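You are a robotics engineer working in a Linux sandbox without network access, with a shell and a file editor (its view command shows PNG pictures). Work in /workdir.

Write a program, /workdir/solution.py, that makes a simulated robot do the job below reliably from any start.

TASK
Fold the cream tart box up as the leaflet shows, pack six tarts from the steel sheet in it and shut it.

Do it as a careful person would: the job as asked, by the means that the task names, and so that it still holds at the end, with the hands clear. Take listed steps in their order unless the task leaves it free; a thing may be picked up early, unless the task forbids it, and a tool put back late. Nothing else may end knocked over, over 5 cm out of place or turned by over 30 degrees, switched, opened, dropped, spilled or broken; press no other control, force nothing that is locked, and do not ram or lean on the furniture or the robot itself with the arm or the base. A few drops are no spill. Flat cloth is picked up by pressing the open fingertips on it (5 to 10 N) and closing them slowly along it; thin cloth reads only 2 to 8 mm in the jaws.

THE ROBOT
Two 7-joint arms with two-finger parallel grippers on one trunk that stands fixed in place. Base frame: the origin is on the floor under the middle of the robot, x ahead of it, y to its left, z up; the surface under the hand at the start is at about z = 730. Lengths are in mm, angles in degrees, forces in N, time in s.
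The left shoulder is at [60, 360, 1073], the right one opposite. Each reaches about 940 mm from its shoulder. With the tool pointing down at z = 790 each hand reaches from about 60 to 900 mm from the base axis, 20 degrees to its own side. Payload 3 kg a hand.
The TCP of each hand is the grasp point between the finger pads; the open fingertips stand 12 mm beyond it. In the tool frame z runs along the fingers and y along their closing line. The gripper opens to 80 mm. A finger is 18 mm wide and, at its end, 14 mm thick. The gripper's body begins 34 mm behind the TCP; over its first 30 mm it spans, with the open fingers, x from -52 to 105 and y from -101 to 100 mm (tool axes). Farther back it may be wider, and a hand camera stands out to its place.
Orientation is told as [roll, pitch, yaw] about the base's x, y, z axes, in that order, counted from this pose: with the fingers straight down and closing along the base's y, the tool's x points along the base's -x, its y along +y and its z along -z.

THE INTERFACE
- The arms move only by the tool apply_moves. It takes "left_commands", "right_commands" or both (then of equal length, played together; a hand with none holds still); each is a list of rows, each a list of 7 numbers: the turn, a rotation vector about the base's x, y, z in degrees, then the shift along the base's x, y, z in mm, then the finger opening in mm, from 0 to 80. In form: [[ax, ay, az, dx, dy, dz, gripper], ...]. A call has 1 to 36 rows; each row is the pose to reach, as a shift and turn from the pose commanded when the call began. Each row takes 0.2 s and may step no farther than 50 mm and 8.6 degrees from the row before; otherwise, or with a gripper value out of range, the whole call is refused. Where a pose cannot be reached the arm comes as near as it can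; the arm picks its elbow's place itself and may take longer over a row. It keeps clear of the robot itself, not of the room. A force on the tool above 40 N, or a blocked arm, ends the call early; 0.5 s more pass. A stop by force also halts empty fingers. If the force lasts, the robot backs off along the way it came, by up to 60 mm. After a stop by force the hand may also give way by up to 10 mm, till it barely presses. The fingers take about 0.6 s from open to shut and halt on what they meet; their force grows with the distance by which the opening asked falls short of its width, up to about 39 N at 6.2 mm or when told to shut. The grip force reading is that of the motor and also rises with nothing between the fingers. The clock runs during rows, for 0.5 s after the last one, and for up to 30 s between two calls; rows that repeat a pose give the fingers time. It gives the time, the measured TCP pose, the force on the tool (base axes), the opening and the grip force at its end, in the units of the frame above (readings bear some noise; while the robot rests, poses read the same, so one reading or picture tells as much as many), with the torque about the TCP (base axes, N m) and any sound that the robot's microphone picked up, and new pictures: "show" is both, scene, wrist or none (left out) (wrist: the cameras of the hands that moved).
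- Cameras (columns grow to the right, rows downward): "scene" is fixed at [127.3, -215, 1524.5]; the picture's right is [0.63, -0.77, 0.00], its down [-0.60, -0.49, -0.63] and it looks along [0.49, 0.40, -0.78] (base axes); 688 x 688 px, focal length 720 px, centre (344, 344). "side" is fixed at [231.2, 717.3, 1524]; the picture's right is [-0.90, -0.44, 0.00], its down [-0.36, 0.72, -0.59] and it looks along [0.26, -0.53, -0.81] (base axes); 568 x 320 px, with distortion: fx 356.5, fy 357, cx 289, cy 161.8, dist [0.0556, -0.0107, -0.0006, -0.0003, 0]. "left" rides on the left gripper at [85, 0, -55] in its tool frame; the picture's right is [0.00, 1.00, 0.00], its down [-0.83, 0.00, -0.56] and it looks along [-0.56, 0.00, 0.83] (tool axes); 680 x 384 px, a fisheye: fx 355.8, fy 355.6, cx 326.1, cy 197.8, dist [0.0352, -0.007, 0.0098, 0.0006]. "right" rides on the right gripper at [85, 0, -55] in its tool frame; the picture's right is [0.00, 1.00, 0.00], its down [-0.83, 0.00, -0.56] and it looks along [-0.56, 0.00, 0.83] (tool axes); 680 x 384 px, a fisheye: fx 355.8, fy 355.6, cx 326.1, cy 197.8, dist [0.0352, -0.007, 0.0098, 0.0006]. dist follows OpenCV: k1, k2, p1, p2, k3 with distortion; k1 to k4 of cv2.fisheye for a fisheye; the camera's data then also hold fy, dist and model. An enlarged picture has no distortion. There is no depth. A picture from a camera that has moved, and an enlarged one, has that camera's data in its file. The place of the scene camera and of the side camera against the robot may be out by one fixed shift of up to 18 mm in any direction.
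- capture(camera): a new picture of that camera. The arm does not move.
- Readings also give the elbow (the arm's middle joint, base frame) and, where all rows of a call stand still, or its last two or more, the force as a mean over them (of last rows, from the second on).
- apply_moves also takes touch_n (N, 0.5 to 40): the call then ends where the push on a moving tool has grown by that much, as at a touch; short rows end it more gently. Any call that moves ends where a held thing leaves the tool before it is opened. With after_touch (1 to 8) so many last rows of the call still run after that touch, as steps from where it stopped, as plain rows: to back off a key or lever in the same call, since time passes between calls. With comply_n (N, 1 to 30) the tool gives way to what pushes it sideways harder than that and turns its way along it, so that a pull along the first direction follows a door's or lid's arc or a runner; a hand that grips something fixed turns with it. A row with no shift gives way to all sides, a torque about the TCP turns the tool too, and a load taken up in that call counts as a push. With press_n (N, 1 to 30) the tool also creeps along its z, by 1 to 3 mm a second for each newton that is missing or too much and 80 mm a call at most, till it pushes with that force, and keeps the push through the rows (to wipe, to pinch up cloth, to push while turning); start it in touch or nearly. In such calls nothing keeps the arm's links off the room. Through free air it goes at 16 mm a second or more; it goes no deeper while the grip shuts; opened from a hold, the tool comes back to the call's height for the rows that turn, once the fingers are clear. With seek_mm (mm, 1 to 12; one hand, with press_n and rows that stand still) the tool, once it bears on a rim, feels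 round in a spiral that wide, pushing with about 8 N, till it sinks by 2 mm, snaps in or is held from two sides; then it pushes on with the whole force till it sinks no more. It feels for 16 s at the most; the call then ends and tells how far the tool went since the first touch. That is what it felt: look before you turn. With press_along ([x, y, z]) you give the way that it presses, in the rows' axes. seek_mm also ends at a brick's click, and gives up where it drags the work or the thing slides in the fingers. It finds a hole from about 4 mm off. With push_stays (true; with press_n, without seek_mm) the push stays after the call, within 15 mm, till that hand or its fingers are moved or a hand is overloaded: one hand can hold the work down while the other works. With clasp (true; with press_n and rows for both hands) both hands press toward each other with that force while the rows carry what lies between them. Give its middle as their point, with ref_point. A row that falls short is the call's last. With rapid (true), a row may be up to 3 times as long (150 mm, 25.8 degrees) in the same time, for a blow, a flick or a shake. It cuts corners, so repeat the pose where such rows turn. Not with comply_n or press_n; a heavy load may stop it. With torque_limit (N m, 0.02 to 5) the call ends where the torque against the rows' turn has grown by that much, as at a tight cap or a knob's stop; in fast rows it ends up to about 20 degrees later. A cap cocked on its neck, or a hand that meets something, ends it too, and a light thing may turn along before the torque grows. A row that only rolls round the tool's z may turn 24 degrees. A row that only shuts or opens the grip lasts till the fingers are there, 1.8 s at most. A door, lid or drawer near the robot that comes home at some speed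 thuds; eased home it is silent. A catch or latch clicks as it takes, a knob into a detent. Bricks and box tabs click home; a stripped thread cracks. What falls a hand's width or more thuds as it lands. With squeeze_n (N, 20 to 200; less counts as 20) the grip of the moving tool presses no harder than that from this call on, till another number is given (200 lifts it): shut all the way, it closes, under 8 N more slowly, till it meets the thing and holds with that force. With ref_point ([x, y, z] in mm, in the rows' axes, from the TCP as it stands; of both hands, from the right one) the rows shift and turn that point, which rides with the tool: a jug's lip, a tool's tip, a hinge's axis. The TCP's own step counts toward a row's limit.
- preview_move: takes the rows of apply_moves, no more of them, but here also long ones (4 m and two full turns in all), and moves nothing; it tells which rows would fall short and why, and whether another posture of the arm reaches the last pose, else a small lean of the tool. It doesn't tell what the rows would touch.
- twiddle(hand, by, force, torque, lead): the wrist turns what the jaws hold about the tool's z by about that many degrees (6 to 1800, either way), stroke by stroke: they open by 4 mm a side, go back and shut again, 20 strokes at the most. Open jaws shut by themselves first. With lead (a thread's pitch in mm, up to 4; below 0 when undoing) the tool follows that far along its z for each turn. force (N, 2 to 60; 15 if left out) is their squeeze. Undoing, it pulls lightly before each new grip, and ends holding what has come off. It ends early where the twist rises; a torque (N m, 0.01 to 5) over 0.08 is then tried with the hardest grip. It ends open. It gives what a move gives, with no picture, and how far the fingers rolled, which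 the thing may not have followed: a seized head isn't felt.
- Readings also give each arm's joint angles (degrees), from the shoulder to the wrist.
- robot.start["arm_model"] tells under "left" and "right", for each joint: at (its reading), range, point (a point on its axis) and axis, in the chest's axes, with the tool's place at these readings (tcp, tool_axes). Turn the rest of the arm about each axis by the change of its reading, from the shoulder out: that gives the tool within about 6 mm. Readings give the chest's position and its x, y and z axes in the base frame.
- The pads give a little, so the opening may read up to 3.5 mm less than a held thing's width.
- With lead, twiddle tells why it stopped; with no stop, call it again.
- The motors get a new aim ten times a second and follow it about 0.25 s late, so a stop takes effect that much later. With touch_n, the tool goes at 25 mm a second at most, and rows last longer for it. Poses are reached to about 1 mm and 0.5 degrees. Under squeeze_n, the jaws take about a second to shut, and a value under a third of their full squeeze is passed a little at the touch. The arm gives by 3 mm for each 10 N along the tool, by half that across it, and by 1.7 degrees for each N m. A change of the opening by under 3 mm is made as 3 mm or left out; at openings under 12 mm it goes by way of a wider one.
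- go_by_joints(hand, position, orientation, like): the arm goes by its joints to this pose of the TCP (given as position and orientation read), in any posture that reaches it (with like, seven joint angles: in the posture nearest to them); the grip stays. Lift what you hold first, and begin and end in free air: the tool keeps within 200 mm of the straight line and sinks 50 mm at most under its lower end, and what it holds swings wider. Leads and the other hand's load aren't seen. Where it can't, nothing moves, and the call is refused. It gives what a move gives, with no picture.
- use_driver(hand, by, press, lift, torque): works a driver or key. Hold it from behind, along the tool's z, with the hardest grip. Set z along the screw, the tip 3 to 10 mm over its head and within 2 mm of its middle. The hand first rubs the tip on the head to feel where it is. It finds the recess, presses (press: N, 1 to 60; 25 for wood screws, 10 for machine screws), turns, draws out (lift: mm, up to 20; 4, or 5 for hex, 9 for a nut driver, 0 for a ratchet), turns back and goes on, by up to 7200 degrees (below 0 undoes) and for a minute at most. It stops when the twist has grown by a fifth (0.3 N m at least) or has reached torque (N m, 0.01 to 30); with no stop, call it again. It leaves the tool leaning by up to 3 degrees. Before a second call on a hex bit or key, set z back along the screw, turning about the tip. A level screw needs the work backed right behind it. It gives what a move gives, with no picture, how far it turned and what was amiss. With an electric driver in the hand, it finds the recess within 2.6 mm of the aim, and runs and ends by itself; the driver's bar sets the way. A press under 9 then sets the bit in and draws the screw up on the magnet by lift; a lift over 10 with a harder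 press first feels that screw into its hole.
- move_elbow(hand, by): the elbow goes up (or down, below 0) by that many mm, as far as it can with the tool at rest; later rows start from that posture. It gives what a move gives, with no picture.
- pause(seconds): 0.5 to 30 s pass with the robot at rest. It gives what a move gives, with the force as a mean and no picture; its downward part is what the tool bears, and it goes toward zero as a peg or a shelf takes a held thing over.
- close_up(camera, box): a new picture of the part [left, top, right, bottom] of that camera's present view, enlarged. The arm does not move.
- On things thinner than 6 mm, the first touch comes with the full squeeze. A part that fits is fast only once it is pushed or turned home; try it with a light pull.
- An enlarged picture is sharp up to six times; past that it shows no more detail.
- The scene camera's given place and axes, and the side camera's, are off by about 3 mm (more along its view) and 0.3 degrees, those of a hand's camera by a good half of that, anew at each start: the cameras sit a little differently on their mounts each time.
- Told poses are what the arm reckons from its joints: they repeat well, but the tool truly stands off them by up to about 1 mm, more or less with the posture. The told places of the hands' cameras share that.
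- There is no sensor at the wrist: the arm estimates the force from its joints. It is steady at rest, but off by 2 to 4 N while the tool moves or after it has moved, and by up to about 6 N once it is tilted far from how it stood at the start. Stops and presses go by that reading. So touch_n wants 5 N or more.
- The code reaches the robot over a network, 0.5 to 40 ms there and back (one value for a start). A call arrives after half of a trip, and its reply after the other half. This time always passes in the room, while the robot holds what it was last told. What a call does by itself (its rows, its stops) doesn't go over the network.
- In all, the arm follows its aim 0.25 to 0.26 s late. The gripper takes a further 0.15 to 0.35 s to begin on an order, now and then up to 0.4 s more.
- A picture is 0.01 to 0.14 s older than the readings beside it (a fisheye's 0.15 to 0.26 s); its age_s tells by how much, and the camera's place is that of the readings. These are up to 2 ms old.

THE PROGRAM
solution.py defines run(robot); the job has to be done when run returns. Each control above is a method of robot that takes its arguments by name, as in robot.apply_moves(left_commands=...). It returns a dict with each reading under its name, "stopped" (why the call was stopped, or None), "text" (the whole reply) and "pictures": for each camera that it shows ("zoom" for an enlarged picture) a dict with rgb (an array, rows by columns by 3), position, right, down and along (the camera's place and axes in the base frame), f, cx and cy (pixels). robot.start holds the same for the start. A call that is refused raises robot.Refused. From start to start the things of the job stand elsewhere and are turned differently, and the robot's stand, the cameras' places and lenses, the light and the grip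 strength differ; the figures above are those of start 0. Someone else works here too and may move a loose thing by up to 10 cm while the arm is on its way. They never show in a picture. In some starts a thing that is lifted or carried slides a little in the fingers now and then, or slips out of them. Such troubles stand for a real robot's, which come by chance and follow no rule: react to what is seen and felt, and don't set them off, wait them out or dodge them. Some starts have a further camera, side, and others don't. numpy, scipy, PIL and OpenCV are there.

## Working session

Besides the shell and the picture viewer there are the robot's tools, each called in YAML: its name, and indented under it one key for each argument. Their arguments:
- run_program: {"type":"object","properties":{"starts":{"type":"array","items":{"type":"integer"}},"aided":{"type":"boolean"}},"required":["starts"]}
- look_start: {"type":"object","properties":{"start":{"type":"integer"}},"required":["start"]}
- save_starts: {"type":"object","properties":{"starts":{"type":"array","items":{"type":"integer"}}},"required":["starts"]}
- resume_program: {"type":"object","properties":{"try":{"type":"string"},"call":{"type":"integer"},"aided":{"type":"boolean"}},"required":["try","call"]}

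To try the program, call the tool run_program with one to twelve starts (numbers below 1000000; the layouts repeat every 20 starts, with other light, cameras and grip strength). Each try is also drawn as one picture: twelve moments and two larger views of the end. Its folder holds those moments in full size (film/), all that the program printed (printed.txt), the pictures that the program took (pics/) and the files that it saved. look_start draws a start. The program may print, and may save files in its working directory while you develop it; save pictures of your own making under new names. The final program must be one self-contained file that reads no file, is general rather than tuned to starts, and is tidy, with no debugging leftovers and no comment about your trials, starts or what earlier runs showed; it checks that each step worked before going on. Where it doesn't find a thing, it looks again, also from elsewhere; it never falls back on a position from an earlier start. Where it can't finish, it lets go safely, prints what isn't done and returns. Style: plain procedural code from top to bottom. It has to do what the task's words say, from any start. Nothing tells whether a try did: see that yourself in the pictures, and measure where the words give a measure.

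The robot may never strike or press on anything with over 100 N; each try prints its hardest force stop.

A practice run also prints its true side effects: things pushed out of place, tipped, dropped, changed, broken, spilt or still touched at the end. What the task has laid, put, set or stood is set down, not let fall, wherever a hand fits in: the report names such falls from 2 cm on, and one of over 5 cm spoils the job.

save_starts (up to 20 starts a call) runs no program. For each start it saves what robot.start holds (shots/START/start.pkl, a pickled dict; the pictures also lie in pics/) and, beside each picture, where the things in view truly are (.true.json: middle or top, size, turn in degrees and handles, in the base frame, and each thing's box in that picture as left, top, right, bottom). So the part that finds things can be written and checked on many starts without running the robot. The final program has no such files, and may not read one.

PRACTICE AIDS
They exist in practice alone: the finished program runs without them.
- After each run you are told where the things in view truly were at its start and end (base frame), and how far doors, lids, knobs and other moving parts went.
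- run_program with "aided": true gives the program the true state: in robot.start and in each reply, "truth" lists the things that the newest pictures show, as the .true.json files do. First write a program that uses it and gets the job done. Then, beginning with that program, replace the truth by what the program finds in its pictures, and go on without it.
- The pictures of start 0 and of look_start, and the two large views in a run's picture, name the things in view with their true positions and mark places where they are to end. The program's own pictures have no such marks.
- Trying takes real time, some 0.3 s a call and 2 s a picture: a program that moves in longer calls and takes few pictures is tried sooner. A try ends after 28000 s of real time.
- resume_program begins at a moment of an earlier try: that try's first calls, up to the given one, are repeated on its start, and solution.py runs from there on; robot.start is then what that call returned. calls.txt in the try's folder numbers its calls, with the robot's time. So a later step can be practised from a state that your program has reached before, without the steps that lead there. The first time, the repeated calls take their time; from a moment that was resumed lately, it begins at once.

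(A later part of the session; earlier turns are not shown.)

```bash
cd /workdir; ls; wc -l src/*.py; cat mk.sh dev.py devx.sh lg.sh fn.sh ed.py
```

```text
__pycache__
cam.py
dev.py
devx.sh
e1.py
ed.py
fn.sh
k2.py
k3.py
kin.py
layouts.pkl
lg.sh
lib0.py
lib1.py
lib2.py
lib3.py
lib4.py
lib5.py
mk.sh
off.py
old
pics
runs
shots
show.sh
solution.py
src
src_ctx6
src_ctx7
src_ctx8
start0
t1.py
t2.py
t3.py
t4.py
t5.py
t6.out
t6.py
t7.py
t8.py
t9.py
  243 src/a_motion.py
  333 src/b_vision.py
  124 src/c_plan.py
  227 src/d_look.py
  211 src/e_fold.py
  138 src/f_pack.py
   97 src/g_run.py
   34 src/t_guard.py
   62 src/t_guard2.py
   23 src/t_survey.py
    3 src/t_x.py
   92 src/z_dev.py
 1587 total
#!/bin/bash
cat "$@" > solution.py; python3 -m py_compile solution.py
#!/usr/bin/env python3
"""dev.py [last] | dev.py RUN STEP [last]: build solution.py with the harness"""
import sys,glob,json,py_compile
s=''.join(open(f).read() for f in sorted(glob.glob('/workdir/src/[a-g]_*.py')))+open('/workdir/src/z_dev.py').read()
a=sys.argv[1:]
if len(a)>=2:
    d=glob.glob('/workdir/runs/'+a[0]+'*')[0]
    st=[j for j in map(json.loads,open(d+'/state.jsonl')) if j['step']==int(a[1])][0]
    s=s.replace('RESUME = None','RESUME = '+repr(st)); print(d.split('/')[-1],'call',st['call']); a=a[2:]
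if a: s=s.replace('LAST = 99','LAST = '+a[0])
open('/workdir/solution.py','w').write(s); py_compile.compile('/workdir/solution.py',doraise=True)
#!/bin/bash
./dev.py $1 $2; cat ${3:-src/t_x.py} >> solution.py; python3 -m py_compile solution.py
#!/bin/bash
# lg.sh RUN [width] [fromstep]
for d in runs/$1*; do echo "== $d"; grep -v -e '     fit' -e '  room ' -e '!! stopped' $d/log.txt | awk -v s=${3:-0} '$3=="STEP"{on=($4>=s)} on||s==0' | sed -e "s/{'left': array.*//" -e 's/out of reach, approached as far as the arm can//' -e 's/ (the readings are from.*//' -e 's/; the commanded pose.*//' -e 's/ [a-z]*=-[01]\b//g' -e 's/  */ /g' | cut -c1-${2:-190}; done
m () 
{ 
    awk -v a=$2 -v b=$3 '$1>=a && $1<=b' runs/$1/moves.txt | sed -e 's/  */ /g' -e 's/\[ /[/g' | cut -c1-170;
    echo
}
import re
def sub(f,a,b,n=1):
    s=open(f).read(); assert s.count(a)>=1,(f,a); open(f,'w').write(s.replace(a,b) if n==0 else s.replace(a,b,n))
def between(f,a,b,new):
    s=open(f).read(); i=s.index(a); j=s.index(b,i) if b else len(s); open(f,'w').write(s[:i]+new+s[j:])
A,B,C,Dl,E,F,G,Zd=['/workdir/src/'+x for x in ('a_motion.py','b_vision.py','c_plan.py','d_look.py','e_fold.py','f_pack.py','g_run.py','z_dev.py')]
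```

```bash
cd /workdir; cat src/a_motion.py
```

```text
"""Fold the cream tart box as the leaflet shows, pack six tarts in it and shut it.

The hand cameras track a hinged model of the box by its outline against the blue mat. Each crease
is over-bent and held, because card springs back, while the other hand pins the box down.

Box frame: the origin is on the table under the middle of the base, y points to the lid, z up.
A hand pose is (TCP, tool axes as columns, finger opening). Lengths are in mm, angles in degrees.
"""
import cv2
import numpy as np
from scipy.optimize import least_squares
from scipy.sparse import csr_matrix
from scipy.sparse.csgraph import dijkstra
from scipy.spatial.transform import Rotation

X, Y, Z = np.eye(3)
HANDS = ('left', 'right')
OTHER = {'left': 'right', 'right': 'left'}
SIDE = {'left': 1, 'right': -1}
TOOL_DOWN = np.diag([-1.0, 1.0, -1.0])
TABLE = 730.0
CARD = 2.9
TIP = (0, 0, 12)
TIP_FRONT = (-9, 0, 12)
WRIST = (0, 0, -207)

S = {}


class Trouble(Exception):
    """A step did not go as planned and may be tried again."""


class Unfinished(Exception):
    """The job cannot be finished."""


# ---------------------------------------------------------------- geometry

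def unit(v):
    return np.asarray(v, float) / np.linalg.norm(v)


def rot(axis, degrees):
    return cv2.Rodrigues(unit(axis) * np.radians(degrees))[0]


def sin(degrees):
    return np.sin(np.radians(degrees))


def cos(degrees):
    return np.cos(np.radians(degrees))


def wrapped(degrees):
    return (degrees + 180) % 360 - 180


def leaning(camera_side, lean=0):
    """Tool axes with the fingers down, the camera on the given side and the hand leaning to it."""
    side = unit(camera_side)
    z = -side * sin(lean) - Z * cos(lean)
    x = side * cos(lean) - Z * sin(lean)
    return np.stack([x, np.cross(z, x), z], 1)


def to_world(points, box=None):
    box = box or S['box']
    return np.asarray(points, float) @ rot(Z, box['yaw']).T + [box['x'], box['y'], TABLE]


def to_box(points, box=None):
    box = box or S['box']
    return (np.asarray(points, float) - [box['x'], box['y'], TABLE]) @ rot(Z, box['yaw'])


def at(place, axes, opening, point=TIP):
    """The hand pose that puts a point of the tool on a place."""
    return np.asarray(place, float) - axes @ np.asarray(point, float), axes, opening


def raised(pose, by):
    return pose[0] + Z * by, pose[1], pose[2]


def opened(pose, opening):
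    return pose[0], pose[1], opening


def world(pose, box=None):
    """A hand pose of the box frame in the base frame."""
    box = box or S['box']
    return to_world(pose[0], box), rot(Z, box['yaw']) @ pose[1], pose[2]


def above(x, y, height, yaw, opening=80):
    """A pose in the base frame with the fingers down and their tips at a height over the table."""
    return np.array([x, y, TABLE + height + TIP[2]]), rot(Z, yaw) @ TOOL_DOWN, opening


# ---------------------------------------------------------------- moving the arms

def reading(hand, name):
    return np.array(S['reply'][hand + '_' + name], float)


def measured(hand):
    turn = Rotation.from_euler('xyz', reading(hand, 'orientation'), degrees=True).as_matrix()
    return reading(hand, 'position'), turn @ TOOL_DOWN


def tip_height(hand):
    position, axes = measured(hand)
    return (position + axes @ TIP)[2] - TABLE


def box_force(hand):
    return reading(hand, 'contact_force') @ rot(Z, S['box']['yaw'])


def sync(*hands):
    """Count further rows from where the hands are measured to be."""
    for hand in hands:
        S['aim'][hand] = measured(hand) + (S['aim'][hand][2],)


def rows_through(ways, mm, degrees):
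    """Rows in small steps through each hand's poses, with the hands passing their poses together."""
    rows = {hand: [S['aim'][hand]] for hand in ways}
    for index in range(max(len(poses) for poses in ways.values())):
        legs = {hand: (rows[hand][-1], poses[min(index, len(poses) - 1)]) for hand, poses in ways.items()}
        turns = {hand: Rotation.from_matrix(b[1] @ a[1].T).as_rotvec() for hand, (a, b) in legs.items()}
        steps = max(max(np.linalg.norm(b[0] - a[0]) / mm, np.degrees(np.linalg.norm(turns[hand])) / degrees)
                    for hand, (a, b) in legs.items())
        count = max(1, int(np.ceil(steps - 1e-6)))
        for hand, (a, b) in legs.items():
            rows[hand] += [(a[0] + (b[0] - a[0]) * t, Rotation.from_rotvec(turns[hand] * t).as_matrix() @ a[1],
                            a[2] + (b[2] - a[2]) * t) for t in np.arange(1, count + 1) / count]
    return {hand: poses[1:] for hand, poses in rows.items()}


def move_both(ways, mm=40, degrees=8, **options):
    """Move each given hand through its poses. Raises Trouble where the robot stops or falls short."""
    rows = rows_through(ways, mm, degrees)
    for first in range(0, max(len(poses) for poses in rows.values()), 36):
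        commands = {}
        for hand in rows:
            origin, axes, _ = S['aim'][hand]
            commands[hand + '_commands'] = [
                np.r_[Rotation.from_matrix(a @ axes.T).as_rotvec(degrees=True), p - origin, np.clip(g, 0, 80)].tolist()
                for p, a, g in rows[hand][first:first + 36]]
            S['aim'][hand] = rows[hand][first:first + 36][-1]
        reply = S['reply'] = S['robot'].apply_moves(**commands, **options)
        short = any(np.linalg.norm(measured(hand)[0] - S['aim'][hand][0]) > 20 for hand in rows)
        if reply['stopped'] or short:
            sync(*HANDS)
            raise Trouble(reply['stopped'] or 'a hand fell short of its aim')


def move(hand, poses, **options):
    move_both({hand: poses}, **options)


def work(hand, poses, **options):
    """Move a hand through poses of the box frame."""
    move(hand, [world(pose) for pose in poses], **options)


def pause(seconds):
    S['reply'] = S['robot'].pause(seconds=seconds)


def bearing_of(hand, position):
    x, y, _ = position - S['shoulder'][hand]
    return np.degrees(np.arctan2(y, x))


def yaw_of(hand, pose):
    """The hand's turn about the vertical, counted within the range of its wrist."""
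    middle = bearing_of(hand, pose[0]) - 45 * SIDE[hand]
    return middle + wrapped(np.degrees(np.arctan2(-pose[1][1, 0], -pose[1][0, 0])) - middle)


def arm_at(hand, joints):
    """The TCP, the tool axes, the elbow and the forearm's swing at these joint angles.

    The swing tells how far the forearm stands round the hand, outward from the side that faces the shoulder.
    """
    model = S['arms'][hand]
    points = np.array(list(model['point']) + [model['tcp']], float)
    axes = np.array(model['axis'], float)
    tool = np.array(model['tool_axes'], float).T
    for i in range(7):
        turn = rot(axes[i], joints[i] - model['at'][i])
        points[i + 1:] = (points[i + 1:] - points[i]) @ turn.T + points[i]
        axes[i + 1:] = axes[i + 1:] @ turn.T
        tool = turn @ tool
    shoulder, forearm = (points[[0, 5]] - points[7] - tool @ WRIST) @ [1, 1j, 0]
    return points[7] + S['chest'], tool, points[3] + S['chest'], SIDE[hand] * np.angle(shoulder / forearm, deg=True)


def forearm_swing(hand):
    return arm_at(hand, reading(hand, 'joint angles'))[3]


def set_posture(hand, swing=0):
    """High over the table, give the arm a plain posture with this swing, as far as the wall lets it."""
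    if abs(forearm_swing(hand) - swing) < 6 and abs(reading(hand, 'joint angles')[2]) < 25:
        return
    position, axes, opening = S['aim'][hand]
    low, high = np.array(S['arms'][hand]['range'], float).T
    bearing = bearing_of(hand, position)
    guess = [-SIDE[hand] * bearing, 25, 0, 120, 0, 40, SIDE[hand] * (yaw_of(hand, S['aim'][hand]) - bearing)]

    def misfit(joints):
        tcp, tool, elbow, now = arm_at(hand, joints)
        return np.r_[3 * (tcp - position), 900 * Rotation.from_matrix(tool @ axes.T).as_rotvec(), now - swing,
                     max(0, elbow[1] + 150 - S.get('wall', 650)), 0.03 * joints[2]]

    joints = least_squares(misfit, np.clip(guess, low + 1, high - 1), bounds=(low, high), xtol=1e-4).x
    orientation = Rotation.from_matrix(axes @ TOOL_DOWN).as_euler('xyz', degrees=True)
    try:
        S['reply'] = S['robot'].go_by_joints(hand=hand, position=position.tolist(),
                                             orientation=orientation.tolist(), like=joints.tolist())
    except S['robot'].Refused:
        return
    sync(hand)


def route(hand, goal, height):
    """Up to a height, across with the wrist turning inside its range, and down to the goal."""
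    start = S['aim'][hand]
    up, down = (raised(pose, max(0, TABLE + height + TIP[2] - pose[0][2])) for pose in (start, goal))
    first, last = yaw_of(hand, start), yaw_of(hand, goal)
    across = [(up[0] + (down[0] - up[0]) * t, rot(Z, first + (last - first) * t) @ TOOL_DOWN, goal[2]) for t in (1 / 3, 2 / 3)]
    return [up, *across, down, goal, goal, goal]


def go(goals, height=90):
    """Bring hands to their goals through free air, with the fingertips at least this high on the way."""
    move_both({hand: route(hand, goal, height) for hand, goal in goals.items()})
    sync(*goals)
```

```bash
cd /workdir; cat src/e_fold.py
```

```text
# ---------------------------------------------------------------- folding

def press_down(hand, pin, newtons=24):
    """Pin the card to the table."""
    work(hand, [raised(pin, 3)], mm=15)
    idle = reading(hand, 'contact_force')[2]
    depth = 0.29 * newtons
    work(hand, [raised(pin, -depth)], mm=2.1)
    force = max(reading(hand, 'contact_force')[2] - idle, 1)
    work(hand, [raised(pin, -depth * np.clip(newtons / force, 1, 2))], mm=2.1)
    S['pinned at'] = measured(hand)[0]


def follow_pin(hand):
    """Allow for the card having slid as far as the pinning hand has given way."""
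    (dx, dy, _), S['pinned at'] = measured(hand)[0] - S['pinned at'], measured(hand)[0]
    S['box'] = {**S['box'], 'x': S['box']['x'] + dx, 'y': S['box']['y'] + dy}


def lift_off(hand, pin):
    work(hand, [raised(pin, 4)], mm=4)
    work(hand, [raised(pin, 80)], mm=20)


def skim_height(hand, pose, gap):
    """Feel for the table under a pose of height 0. Gives the aim at which the fingertips clear it by a gap."""
    work(hand, [raised(pose, 2.5)], mm=15)
    work(hand, [raised(pose, -2.2)], mm=0.7)
    z = tip_height(hand) + gap
    work(hand, [raised(pose, z)] * 3)
    return 2 * z - tip_height(hand)


def flap(name, hand, crease, out, length, opening, top, hold, pin):
    """A flap that one hand bends to an angle and holds there for some seconds, while the other pins the card."""
    return {'name': name, 'hand': hand, 'crease': np.array([*crease, 0.0]), 'out': out, 'length': length,
            'opening': opening, 'top': top, 'hold': hold, 'pin': pin}


def pin_at(x, y, camera_side):
    return at((x, y, CARD), leaning(camera_side), 80)


SIDES = [flap(hand + ' side', hand, (91.5 * s, 25 * s), X * s, 45, 60, 147, 20, pin_at(-62 * s, -40 * s, -X * s))
         for hand, s in (('right', -1), ('left', 1))]
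WINGS = [flap(hand + ' wing', hand, (86.6 * s, 205), X * s, 37, 36, 155, 12, pin_at(-58 * s, 205, -X * s))
         for hand, s in (('left', 1), ('right', -1))]
TUCK = flap('tuck', 'left', (0, 264.5), Y, 36.5, 60, 116, 12, at((0, 137, CARD + 1.2), leaning(-Y, 8), 80))
BACK = flap('back wall', 'left', (0, 76.5), Y, 188, 60, 90, 8, on_side('right', 12, 0, -25))


def by_flap(part, distance, z, lean=0):
    """The inner edges of the fingertips at a distance out from a flap's crease and at a height."""
    return at(part['crease'] + part['out'] * distance + Z * z, leaning(part['out'], lean), part['opening'], TIP_FRONT)


def under_flap(part, angle, overlap=9):
    """The fingers behind the edge of a flap that stands at an angle."""
    lean = min(15, 178 - angle)
    slope, length = max(angle, 90 - lean), part['length']
    if angle < 90:
        overlap = min(overlap, (length * sin(angle) - 2 - 18 * sin(lean)) / sin(slope))
    return by_flap(part, length * cos(angle) + CARD / 2 * sin(angle) - overlap * cos(slope),
                   length * sin(angle) + CARD / 2 * (1 - cos(angle)) - overlap * sin(slope), lean)


def flap_stances(part):
    poses = [by_flap(part, part['length'] + 5, 0), by_flap(part, part['length'] + 5, 7, 15),
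             under_flap(part, 90), under_flap(part, part['top'])]
    return [{part['hand']: pose, OTHER[part['hand']]: part['pin']} for pose in poses]


def fold_flap(part):
    """Push on the flap's edge and lift it by friction, get under it, bend it well over and hold it."""
    hand, pinning, length = part['hand'], OTHER[part['hand']], part['length']
    hover({hand: by_flap(part, length + 5, 75), pinning: raised(part['pin'], 72)}, close=part is not TUCK)
    press_down(pinning, part['pin'])
    z = skim_height(hand, by_flap(part, length + 5, 0), 0.7)
    work(hand, [by_flap(part, length + 3, z), by_flap(part, length - 11, z)], mm=2.2)
    work(hand, [by_flap(part, length * cos(angle) - np.interp(angle, [15, 40], [11, 9]), z + length * sin(angle), min(15, 2.3 * angle))
                for angle in np.r_[1, 2.5, 4, 6, 8, 11:56:4, 55, 55, 55, 55, 55]])
    work(hand, [by_flap(part, length * cos(angle) + out, length * sin(angle), 15) for angle, out in ((48, -5), (42, 2), (30, 8))]
         + [by_flap(part, length + 7, 7, 15)], mm=5)
    follow_pin(pinning)
    work(hand, [by_flap(part, length - 3, 6.5, 15)], mm=3)
    work(hand, [under_flap(part, angle) for angle in np.r_[24:61:4, np.linspace(67, part['top'], 13)]])
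    pause(part['hold'])
    work(hand, [under_flap(part, angle) for angle in np.linspace(part['top'] - 10, 70, 8)]
         + [by_flap(part, 22, 45, 8), by_flap(part, 26, 75)])
    lift_off(pinning, part['pin'])


def ear(side, end, hand, pin):
    return {'name': f'{side} {end} ear', 'hand': hand, 'x': SIDE[side], 'y': 1 if end == 'back' else -1, 'pin': pin}


EARS = [ear('right', 'back', 'right', pin_at(68, 170, X)), ear('left', 'back', 'left', pin_at(-64, -107, -X)),
        ear('right', 'front', 'right', pin_at(64, 170, X)), ear('left', 'front', 'right', pin_at(64, 170, X))]


def behind_ear(part, angle, z=14):
    """The shut fingers behind an ear that is turned in by an angle."""
    sx, sy = part['x'], part['y']
    along, normal = np.array([-sx * sin(angle), sy * cos(angle), 0]), np.array([sx * cos(angle), sy * sin(angle), 0])
    hinge = np.array([sx * np.interp(angle, [60, 120], [93.5, 98.5]), sy * 73.5, z])
    if angle <= 90:
        lever, edge = np.interp(angle, [-25, -10, 60, 90], [32, 44, 44, 48]), 9 * sx
    else:
        lever, edge = np.interp(angle, [90, 120], [30, 40]), -9 * sx
    axes = leaning(-X, -sx * np.interp(angle, [50, 90], [20, 0]))
    return at(hinge + along * lever + normal * CARD / 2 + Y * sy * 14, axes, 0, (edge, 0, TIP[2]))


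def ear_stances(part):
    return [{part['hand']: behind_ear(part, angle), OTHER[part['hand']]: part['pin']} for angle in (-15, 10, 50, 90, 135)]


def fold_ear(part):
    hand, pinning = part['hand'], OTHER[part['hand']]
    hover({hand: behind_ear(part, -25, 80), pinning: raised(part['pin'], 72)}, close=part is EARS[0])
    press_down(pinning, part['pin'], 16)
    work(hand, [behind_ear(part, -25)], mm=15)
    work(hand, [behind_ear(part, angle) for angle in np.r_[-10:135:10, 135]])
    pause(8)
    work(hand, [behind_ear(part, angle) for angle in np.r_[120:55:-15, 55]] + [behind_ear(part, 55, 75)])
    lift_off(pinning, part['pin'])


FRONT_PIN = pin_at(55, 92, X)
FRONT_CREASE, FRONT_EDGE = -76.5, -170.2


def by_front(x, y, z, lean=0, opening=38):
    """The outer face of the finger that is nearer to the box, at its tip."""
    return at((x, y, z), rot(X, lean) @ leaning(-X), opening, (0, opening / 2 + 14, TIP[2]))


def front_stances():
    poses = [by_front(-18, FRONT_EDGE - 8, 0, 0, 0), by_front(-68, FRONT_EDGE - 14, 5.5), by_front(-68, -38, 10)]
    return [{'left': FRONT_PIN, 'right': pose} for pose in poses]


def rolling(wall, curl):
    """The fingertip near the inner wall's end, with the front wall at an angle and the rest curled in by another."""
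    return by_front(-68, FRONT_CREASE - 45.2 * cos(wall) - 40 * cos(wall + curl) - CARD / 2 * sin(wall + curl),
                    1.5 + 45.2 * sin(wall) + 40 * sin(wall + curl) - CARD / 2 * cos(wall + curl), 10)


def lift_front_edge():
    z = skim_height('right', by_front(-18, FRONT_EDGE - 4, 0, 0, 0), 0.6)
    work('right', [by_front(-18, FRONT_EDGE + push, z, 0, 0) for push in (-2, 7)], mm=2.2)
    work('right', [by_front(-18, FRONT_CREASE - np.sqrt(87 ** 2 - h ** 2), z + h, min(10, 1.8 * h), 0)
                   for h in (0.7, 2, 3.5, 5.5, 8, 11, 14, 18, 22, 26, 30, 35, 40, 45, 50)])
    work('right', [by_front(-18, FRONT_CREASE - np.sqrt(93.8 ** 2 - h ** 2), h - 9, 10, 0) for h in (45, 35, 25)]
         + [by_front(-18, FRONT_EDGE - 8, 6, 10, 0)], mm=8)


def roll_front():
    """Raise the front wall, roll the inner wall over the ears and pinch it till its tabs sit in the slots."""
    wall = S['box'].get('front wall', 0)
    curl = min(S['box'].get('wall top', 0) + S['box'].get('inner wall', 0), 70)
    hover({'right': by_front(-18, FRONT_EDGE - 14, 80, 0, 0), 'left': raised(FRONT_PIN, 75)}, close=True)
    press_down('left', FRONT_PIN)
    if wall < 20:
        lift_front_edge()
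    outside = by_front(-68, FRONT_EDGE - 14, 5.5)
    work('right', [opened(outside, 0)] + [outside] * 3, mm=15)
    if curl < 15:
        work('right', [by_front(-68, FRONT_CREASE - 96.5 * cos(a) - CARD / 2 * sin(a) + 1.5, max(5.5, 96.5 * sin(a) - 9.5),
                                np.interp(a, [10, 30], [0, 10])) for a in np.r_[6:51:4, 55:91:5]])
    else:
        work('right', [rolling(a, curl) for a in np.linspace(10, 90, 17)])
    work('right', [rolling(90, a) for a in np.arange(7.5, 76, 7.5) if a > curl]
         + [by_front(-68, -38, h, np.interp(h, [15, 37], [0, 10])) for h in range(53, 22, -4)]
         + [by_front(-68, -39, h, np.interp(h, [15, 37], [0, 10])) for h in (20, 15, 10)])
    pinch = at((-68, -73, 10), leaning(-X), 0)
    for opening in (28, 18, 12, 0):
        work('right', [opened(pinch, opening)] * 3, squeeze_n=25)
    work('right', [pinch] * 5, squeeze_n=200)
    pulled = at((-68, -78, 10), leaning(-X), 0)
    work('right', [pulled, raised(pulled, 7)], mm=1.5)
    thickness = S['reply']['right_finger_gap']
    work('right', [raised(pinch, 7), pinch], mm=1.5)
    work('right', [opened(pinch, 30)] * 4 + [raised(opened(pinch, 30), 70)], mm=15)
    lift_off('left', FRONT_PIN)
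    return thickness


def back_stances():
    poses = [by_flap(BACK, 215, 0), by_flap(BACK, 203, 12, 15), under_flap(BACK, 90, 15)]
    return [{'left': pose, 'right': BACK['pin']} for pose in poses]


def raise_back():
    """Lift the lid at its far end and swing it up with the back wall, while the other hand holds a side."""
    hover({'left': by_flap(BACK, 215, 75), 'right': on_side('right', 80, y=-25)})
    pinch_side('right', -25)
    work('right', [BACK['pin']], mm=1.5)
    z = skim_height('left', by_flap(BACK, 215, 0), 1.2)
    work('left', [by_flap(BACK, 194, z)], mm=6)
    work('left', [by_flap(BACK, 185.4, z)], mm=2.2)
    work('left', [by_flap(BACK, 185.4 * cos(angle), z + 185.4 * sin(angle), min(15, 2 * angle))
                  for angle in np.r_[0.4, 1, 2, 3, 4, 6, 8, 10:41:3]])
    work('left', [by_flap(BACK, 185.4 * cos(angle), z + 185.4 * sin(angle), 15) for angle in (35, 30, 25, 20, 15, 10, 6)]
         + [by_flap(BACK, 203, 12, 15)])
    work('left', [under_flap(BACK, angle, 15) for angle in np.r_[8:65:4, 66:91:4]])
    pause(BACK['hold'])
    work('left', [under_flap(BACK, angle, 15) for angle in range(84, 35, -6)] + [by_flap(BACK, 205, 95, 15), by_flap(BACK, 205, 215, 15)])
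    release_side('right', -25)
```

```bash
cd /workdir; cat src/b_vision.py
```

```text
# ---------------------------------------------------------------- the box as hinged panels

def band(half_width, y0, y1):
    return [(-half_width, y0), (half_width, y0), (half_width, y1), (-half_width, y1)]


def blank_panels():
    """Each panel of the flat blank: its parent, a point of its crease, the way out from it, its outline."""
    panels = {
        'base': (None, (0, 0), X, band(91.5, -76.5, 76.5)),
        'front wall': ('base', (0, -76.5), -Y, band(92.8, -121.7, -76.5)),
        'wall top': ('front wall', (0, -121.7), -Y, band(88.5, -128.4, -121.7)),
        'inner wall': ('wall top', (0, -128.4), -Y, [(-88.5, -128.4), (88.5, -128.4), (85.7, -170.2), (-85.7, -170.2)]),
        'back wall': ('base', (0, 76.5), Y, band(91.5, 76.5, 121.5)),
        'lid': ('back wall', (0, 121.5), Y, band(87.5, 121.5, 264.5)),
        'tuck': ('lid', (0, 264.5), Y, [(-82.2, 264.5), (82.2, 264.5), (70.5, 301.2), (-70.5, 301.2)]),
    }
    for hand, s in SIDE.items():
        def mirrored(outline):
            return [(s * x, y) for x, y in outline]
        side = hand + ' side'
        panels[side] = ('base', (s * 91.5, 0), s * X, mirrored([(91.5, -73.5), (136.4, -73.5), (136.4, 73.5), (91.5, 73.5)]))
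        panels[hand + ' back ear'] = (side, (0, 73.5), Y, mirrored(
            [(94.8, 73.5), (134.4, 73.5), (134.4, 106), (124, 126.1), (94.8, 126.1)]))
        panels[hand + ' front ear'] = (side, (0, -73.5), -Y, mirrored(
            [(94.8, -73.5), (134.4, -73.5), (134.4, -111), (123.5, -130.6), (94.8, -130.6)]))
        panels[hand + ' wing'] = ('lid', (s * 86.6, 0), s * X, mirrored(
            [(86.6, 127), (98, 133), (108, 142), (117, 155), (123.7, 169), (123.7, 244), (86.6, 258.5)]))
        panels[hand + ' tab'] = ('inner wall', (0, -170.2), -Y, mirrored([(33, -170.2), (67, -170.2), (66, -173.1), (34, -173.1)]))
    return panels


PANELS = blank_panels()
SLABS = {name: np.array([(x, y, z) for z in (0, CARD) for x, y in panel[3]]) for name, panel in PANELS.items()}
PLACE = ['x', 'y', 'yaw']


def panel_frames(box):
    """For each panel, the turn and shift that take it from the flat blank into the base frame."""
    frames = {None: (rot(Z, box['yaw']), np.array([box['x'], box['y'], TABLE]))}
    for name, (parent, crease, out, _) in PANELS.items():
        turn, shift = frames[parent]
        if box.get(name):
            pivot = np.array([*crease, CARD / 2])
            fold = rot([out[1], -out[0], 0], box[name])
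            turn, shift = turn @ fold, shift + turn @ (pivot - fold @ pivot)
        frames[name] = turn, shift
    return frames


def panel_corners(box):
    frames = panel_frames(box)
    return {name: slab @ frames[name][0].T + frames[name][1] for name, slab in SLABS.items()}


# ---------------------------------------------------------------- pictures

FOCAL = 356.0
SIZE = (920, 520)
CENTRE = np.array(SIZE) / 2
CARD_WARMTH = 0.45


def straightened(picture):
    """A fisheye picture as a pinhole camera would take it, and where it has content."""
    u, v = np.meshgrid((np.arange(SIZE[0]) - CENTRE[0]) / FOCAL, (np.arange(SIZE[1]) - CENTRE[1]) / FOCAL)
    radius = np.hypot(u, v) + 1e-9
    angle = np.arctan(radius)
    scale = angle * np.polyval([*picture['dist'][3::-1], 1], angle ** 2) / radius
    column = (picture['cx'] + picture['f'] * u * scale).astype(np.float32)
    row = (picture['cy'] + picture['fy'] * v * scale).astype(np.float32)
    height, width = picture['rgb'].shape[:2]
    image = cv2.remap(picture['rgb'].astype(np.float32), column, row, cv2.INTER_LINEAR)
    return image, (column > 1) & (row > 1) & (column < width - 2) & (row < height - 2)


def view_of(hand, picture):
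    """A picture as warmth: 0 on the mat, about 0.6 on grey, 1 on card and over 2 on pastry."""
    image, seen = straightened(picture)
    red, _, blue = cv2.split(cv2.GaussianBlur(image, (0, 0), 0.7) + 3)
    ratio = np.log(red / blue)
    lit = np.sort(ratio[seen & (blue > 45)])
    bluest = lit[len(lit) // 50]
    level = float(np.median(lit[lit < bluest + 0.1]))
    if hand not in S['mat'] or level < S['mat'][hand] + 0.06:
        S['mat'][hand] = level
    level = S['mat'][hand]
    warmth = np.where(seen & (red + blue > 30), (ratio - level) / CARD_WARMTH, 0.6).astype(np.float32)
    return {'hand': hand, 'warmth': warmth, 'seen': seen, 'bright': red + blue,
            'blueness': blue - red * np.float32(np.exp(-level - CARD_WARMTH)),
            'mat': warmth < 0.3, 'card': (warmth > 0.85) & (warmth < 1.6),
            'position': np.array(picture['position'], float),
            'axes': np.array([picture['right'], picture['down'], picture['along']], float).T}


def snap(hand):
    return view_of(hand, S['robot'].capture(camera=hand)['pictures'][hand])


def camera(view, mount=None):
    """Place and axes of a view's camera, corrected for how it sits on its mount."""
    mount = S['mount'][view['hand']] if mount is None else mount
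    return (view['position'] + view['axes'] @ mount[:3],
            view['axes'] @ Rotation.from_rotvec(np.radians(mount[3:6])).as_matrix())


def project(place, points):
    local = (points - place[0]) @ place[1]
    return CENTRE + FOCAL * local[..., :2] / np.maximum(local[..., 2:], 15)


def sample(image, pixels, outside):
    pixels = np.clip(pixels, -9, 9999).astype(np.float32)
    return cv2.remap(image, pixels[..., 0], pixels[..., 1], cv2.INTER_LINEAR, borderValue=outside)


def filled(polygons, size):
    mask = np.zeros(size[::-1], np.uint8)
    for polygon in polygons:
        cv2.fillConvexPoly(mask, cv2.convexHull(np.round(polygon * 8).astype(np.int32)), 1, shift=3)
    return mask


# ---------------------------------------------------------------- fitting the box to pictures

def outline_points(view, box):
    """Points of the model's outer outline in a view: their panels, flat places, pixels and outward normals."""
    place = camera(view)
    pixels = {name: project(place, corners) for name, corners in panel_corners(box).items()}
    covered = filled(pixels.values(), SIZE).astype(np.float32)
    frames = panel_frames(box)
    owners, flat, spots, normals = [], [], [], []
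    for index, (name, corners) in enumerate(pixels.items()):
        hull = cv2.convexHull(corners.astype(np.float32), returnPoints=False)[:, 0]
        for i, j in zip(hull, np.roll(hull, -1)):
            along = corners[j] - corners[i]
            count = int(min(np.linalg.norm(along), 900) / 5)
            if count:
                points = SLABS[name][i] + (np.arange(count)[:, None] + 0.5) / count * (SLABS[name][j] - SLABS[name][i])
                normal = unit([along[1], -along[0]])
                owners += [index] * count
                flat.append(points)
                spots.append(project(place, points @ frames[name][0].T + frames[name][1]))
                normals += [normal * np.sign(normal @ (corners[i] - corners.mean(0)))] * count
    if not owners:
        return np.zeros(0, int), np.zeros((0, 3)), np.zeros((0, 2)), np.zeros((0, 2))
    flat, spots, normals = np.vstack(flat), np.vstack(spots), np.array(normals)
    beyond = spots[:, None] + normals[:, None] * np.array([2.0, 4.0, 6.0])[:, None]
    keep = (sample(covered, beyond, 1).max(1) < 0.5) & (sample(view['seen'].astype(np.float32), beyond, 0).min(1) > 0.9)
    return np.array(owners)[keep], flat[keep], spots[keep], normals[keep]


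def edge_matches(view, box, reach):
    """For each outline point, the nearest place along its normal where card gives way to mat."""
    owners, flat, spots, normals = outline_points(view, box)
    if not len(owners):
        return owners, flat, spots, normals
    steps = np.arange(-reach - 4, reach + 4.1, 0.5)
    pixels = spots[:, None] + normals[:, None] * steps[:, None]
    warmth, blueness = sample(view['warmth'], pixels, 0.6), sample(view['blueness'], pixels, 0)
    k = np.arange(8, len(steps) - 9)
    half = (blueness[:, k + 6] + blueness[:, k + 8]) / 4
    inside = np.maximum(warmth[:, k - 5], warmth[:, k - 8])
    crossing = ((blueness[:, k] < half) & (blueness[:, k + 1] >= half) & (inside > 0.8) & (inside < 1.7)
                & (warmth[:, k + 6] < 0.35) & (warmth[:, k + 8] < 0.3))
    best = np.where(crossing, abs(steps[k]), np.inf).argmin(1)
    rows = np.arange(len(best))
    low, high = blueness[rows, k[best]], blueness[rows, k[best] + 1]
    offset = steps[k[best]] + 0.5 * (half[rows, best] - low) / np.maximum(high - low, 1e-3)
    found = crossing[rows, best]
    return owners[found], flat[found], (spots + normals * offset[:, None])[found], normals[found]


def edge_errors(box, views, matches, mounts):
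    frames = panel_frames(box)
    turns = np.array([frames[name][0] for name in PANELS])
    shifts = np.array([frames[name][1] for name in PANELS])
    errors = []
    for view, (owners, flat, edges, normals) in zip(views, matches):
        mount = mounts[view['hand']]
        pixels = project(camera(view, mount), np.einsum('nij,nj->ni', turns[owners], flat) + shifts[owners])
        errors.append(((edges - pixels) * normals).sum(1) - mount[6])
    return np.concatenate(errors)


def fit(views, box, hinges=(), reaches=(16, 8, 4, 3)):
    """The box's place and the named hinge angles that suit the outlines best.

    Also gives the number of outline points that agree and how far the place may be off, in mm.
    """
    names = PLACE + list(hinges)
    first = np.array([box.get(name, 0.0) for name in names], float)
    leeway = np.array([15, 15, 8] + [12] * len(hinges), float)
    bound = np.array([200, 200, 60] + [14] * len(hinges), float)
    values = first
    for reach in reaches:
        matches = [edge_matches(view, {**box, **dict(zip(names, values))}, reach) for view in views]

        def misfit(v):
            return np.r_[edge_errors({**box, **dict(zip(names, v))}, views, matches, S['mount']), (v - first) / leeway]

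        result = least_squares(misfit, values, bounds=(first - bound, first + bound), loss='cauchy', f_scale=reach / 4, max_nfev=12)
        values = result.x
    spread = np.sqrt(np.diag(np.linalg.pinv(result.jac.T @ result.jac)))
    agreeing = int((abs(result.fun[:-len(names)]) < 1.5).sum())
    return {**box, **dict(zip(names, values.tolist()))}, agreeing, float(np.linalg.norm(spread[:3] * [1, 1, 2.5]))


def calibrate(views, box):
    """Find the mounts of both hand cameras together with the place of the flat blank."""
    leeway = np.tile([2, 2, 2, 0.25, 0.25, 0.25, 1], 2)
    values = np.r_[[box[name] for name in PLACE], S['mount']['left'], S['mount']['right']]
    for reach in (8, 4, 3):
        matches = [edge_matches(view, box, reach) for view in views]

        def misfit(v):
            mounts = {'left': v[3:10], 'right': v[10:]}
            return np.r_[edge_errors(dict(zip(PLACE, v)), views, matches, mounts), 3 * v[3:] / leeway]

        values = least_squares(misfit, values, loss='soft_l1', f_scale=reach / 4, max_nfev=12).x
        box = dict(zip(PLACE, values.tolist()))
        S['mount'] = {'left': values[3:10], 'right': values[10:]}
    return box


# ---------------------------------------------------------------- the table from above

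CELL = 4.0
GRID = np.stack(np.meshgrid(np.arange(100, 1100, CELL), np.arange(-480, 1000, CELL), indexing='ij'), -1)


def from_above(view, key, places=GRID, height=0.0, outside=0.0):
    points = np.concatenate([places, np.full(places.shape[:-1] + (1,), TABLE + height)], -1)
    place = camera(view)
    ahead = (points - place[0]) @ place[1][:, 2] > 15
    return np.where(ahead, sample(view[key].astype(np.float32), project(place, points), outside), outside)


def correlate(image, kernel):
    return cv2.filter2D(image.astype(np.float32), -1, kernel.astype(np.float32), borderType=cv2.BORDER_CONSTANT)


def search(views, box, yaws):
    """The place where the box's shadow on the table covers most card and has most mat around it."""
    maps = [(from_above(view, 'card'), from_above(view, 'mat')) for view in views]
    best = (-np.inf, box)
    for yaw in yaws:
        corners = panel_corners({**box, 'yaw': yaw}).values()
        score = 0
        for view, (card, mat) in zip(views, maps):
            eye = camera(view)[0]
            shadows = [eye + (c - eye) * (eye[2] - TABLE) / np.maximum(eye[2] - c[:, 2:], 40) for c in corners]
            shape = filled([((s[:, :2] - [box['x'], box['y']]) / CELL + 90)[:, ::-1] for s in shadows], (181, 181))
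            ring = cv2.dilate(shape, np.ones((7, 7), np.uint8)) - shape
            score = score + correlate(card, shape - 3.0 * ring) + correlate(mat, 3.0 * ring - 2.0 * shape)
        if score.max() > best[0]:
            x, y = GRID[np.unravel_index(score.argmax(), score.shape)]
            best = score.max(), {**box, 'x': x, 'y': y, 'yaw': float(yaw)}
    return best[1]


def over_table(view, pixels):
    """Whether pixels look at the table rather than past its edge, where the floor may have the colour of card."""
    eye, axes = camera(view)
    rays = (pixels - CENTRE) / FOCAL @ axes.T[:2] + axes[:, 2]
    return eye[0] + rays[..., 0] * (TABLE - eye[2]) / np.minimum(rays[..., 2], -1e-3) > S.get('edge', 0) + 12


def contradiction(views, box):
    """The share of the model's outline that the pictures clearly show to be elsewhere."""
    wrong = right = 0
    for view in views:
        _, _, spots, normals = outline_points(view, box)
        if len(spots):
            inner, outer = sample(view['warmth'], spots[:, None] + normals[:, None] * [[-4], [4]], 0.6).T
            wrong += ((inner < 0.3) | ((outer > 0.95) & (outer < 1.5) & over_table(view, spots))).sum()
            right += ((inner > 0.8) & (outer < 0.3)).sum()
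    return wrong / max(wrong + right, 1)


def scan_hinges(views, box, choices):
    """Of several sets of hinge angles, the first that covers about as much card and as little mat as any."""
    pixels = np.indices(SIZE).T
    worth = [(view['card'] & over_table(view, pixels)) - 2.0 * view['mat'] for view in views]
    scores = []
    for choice in choices:
        corners = panel_corners({**box, **choice}).values()
        scores.append(sum((filled([project(camera(view), c) for c in corners], SIZE) * w).sum()
                          for view, w in zip(views, worth)))
    return {**box, **choices[int(np.argmax(np.array(scores) > max(scores) - 150))]}


def find_tarts(view, height):
    """The middles of the round pastry tops in a view, taken to lie at this height over the table."""
    origin = view['position'][:2] - 400
    places = origin + np.stack(np.meshgrid(np.arange(800.0), np.arange(800.0), indexing='ij'), -1)
    warmth = from_above(view, 'warmth', places, height)
    pastry = cv2.morphologyEx((warmth > 1.75).astype(np.uint8), cv2.MORPH_CLOSE, np.ones((3, 3), np.uint8))
    tarts = []
    for contour in cv2.findContours(pastry, cv2.RETR_EXTERNAL, cv2.CHAIN_APPROX_NONE)[0]:
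        (column, row), radius = cv2.minEnclosingCircle(contour)
        moments = cv2.moments(contour)
        if 16 < radius < 27 and moments['m00'] > 0.72 * np.pi * radius ** 2:
            tarts.append(origin + [moments['m01'] / moments['m00'], moments['m10'] / moments['m00']])
    return tarts


def read_table(views):
    """Find the table's near edge, the wall to the left and the leaflet's foot from where the mat shows."""
    mat = np.max([from_above(view, 'mat') for view in views], 0) > 0.9
    mat = cv2.morphologyEx(mat.astype(np.uint8), cv2.MORPH_OPEN, np.ones((3, 3), np.uint8)) > 0
    columns, rows = mat.sum(0) > 25, mat.sum(1) > 25
    if not columns.any() or not rows.any():
        raise Trouble('the mat is not in view')
    S['edge'] = np.percentile(GRID[mat.argmax(0)[columns], 0, 0], 25) - CELL / 2
    S['wall'] = np.percentile(GRID[0, -1 - mat[:, ::-1].argmax(1)[rows], 1], 90)
    blank = filled([((c[:, :2] - GRID[0, 0]) / CELL)[:, ::-1] for c in panel_corners(S['box']).values()], mat.shape[::-1])
    known = cv2.dilate(blank, np.ones((3, 3), np.uint8)) > 0
    known |= sheet_distance(np.dstack([GRID, np.full(mat.shape, TABLE)])) < 4
    seen = np.max([from_above(view, 'seen') for view in views], 0) > 0.9
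    evidence = np.where(mat | known, 1.0, -1.0 * seen) * (GRID[..., 0] > S['edge'] + 150)
    offsets = (np.indices((141, 141)).transpose(1, 2, 0) - 70) * CELL
    best = -np.inf
    for yaw in np.arange(-40, 41, 2.0):
        depth, across = offsets @ [cos(yaw), sin(yaw)], abs(offsets @ [-sin(yaw), cos(yaw)])
        stand = (depth > 0) & (depth < 40) & (across < 210)
        around = (depth > -40) & (depth < 40) & (across < 250) & ~stand
        score = correlate(evidence, around - 1.5 * stand)
        if score.max() > best:
            best = score.max()
            S['leaflet'] = (*GRID[np.unravel_index(score.argmax(), score.shape)], yaw)
```

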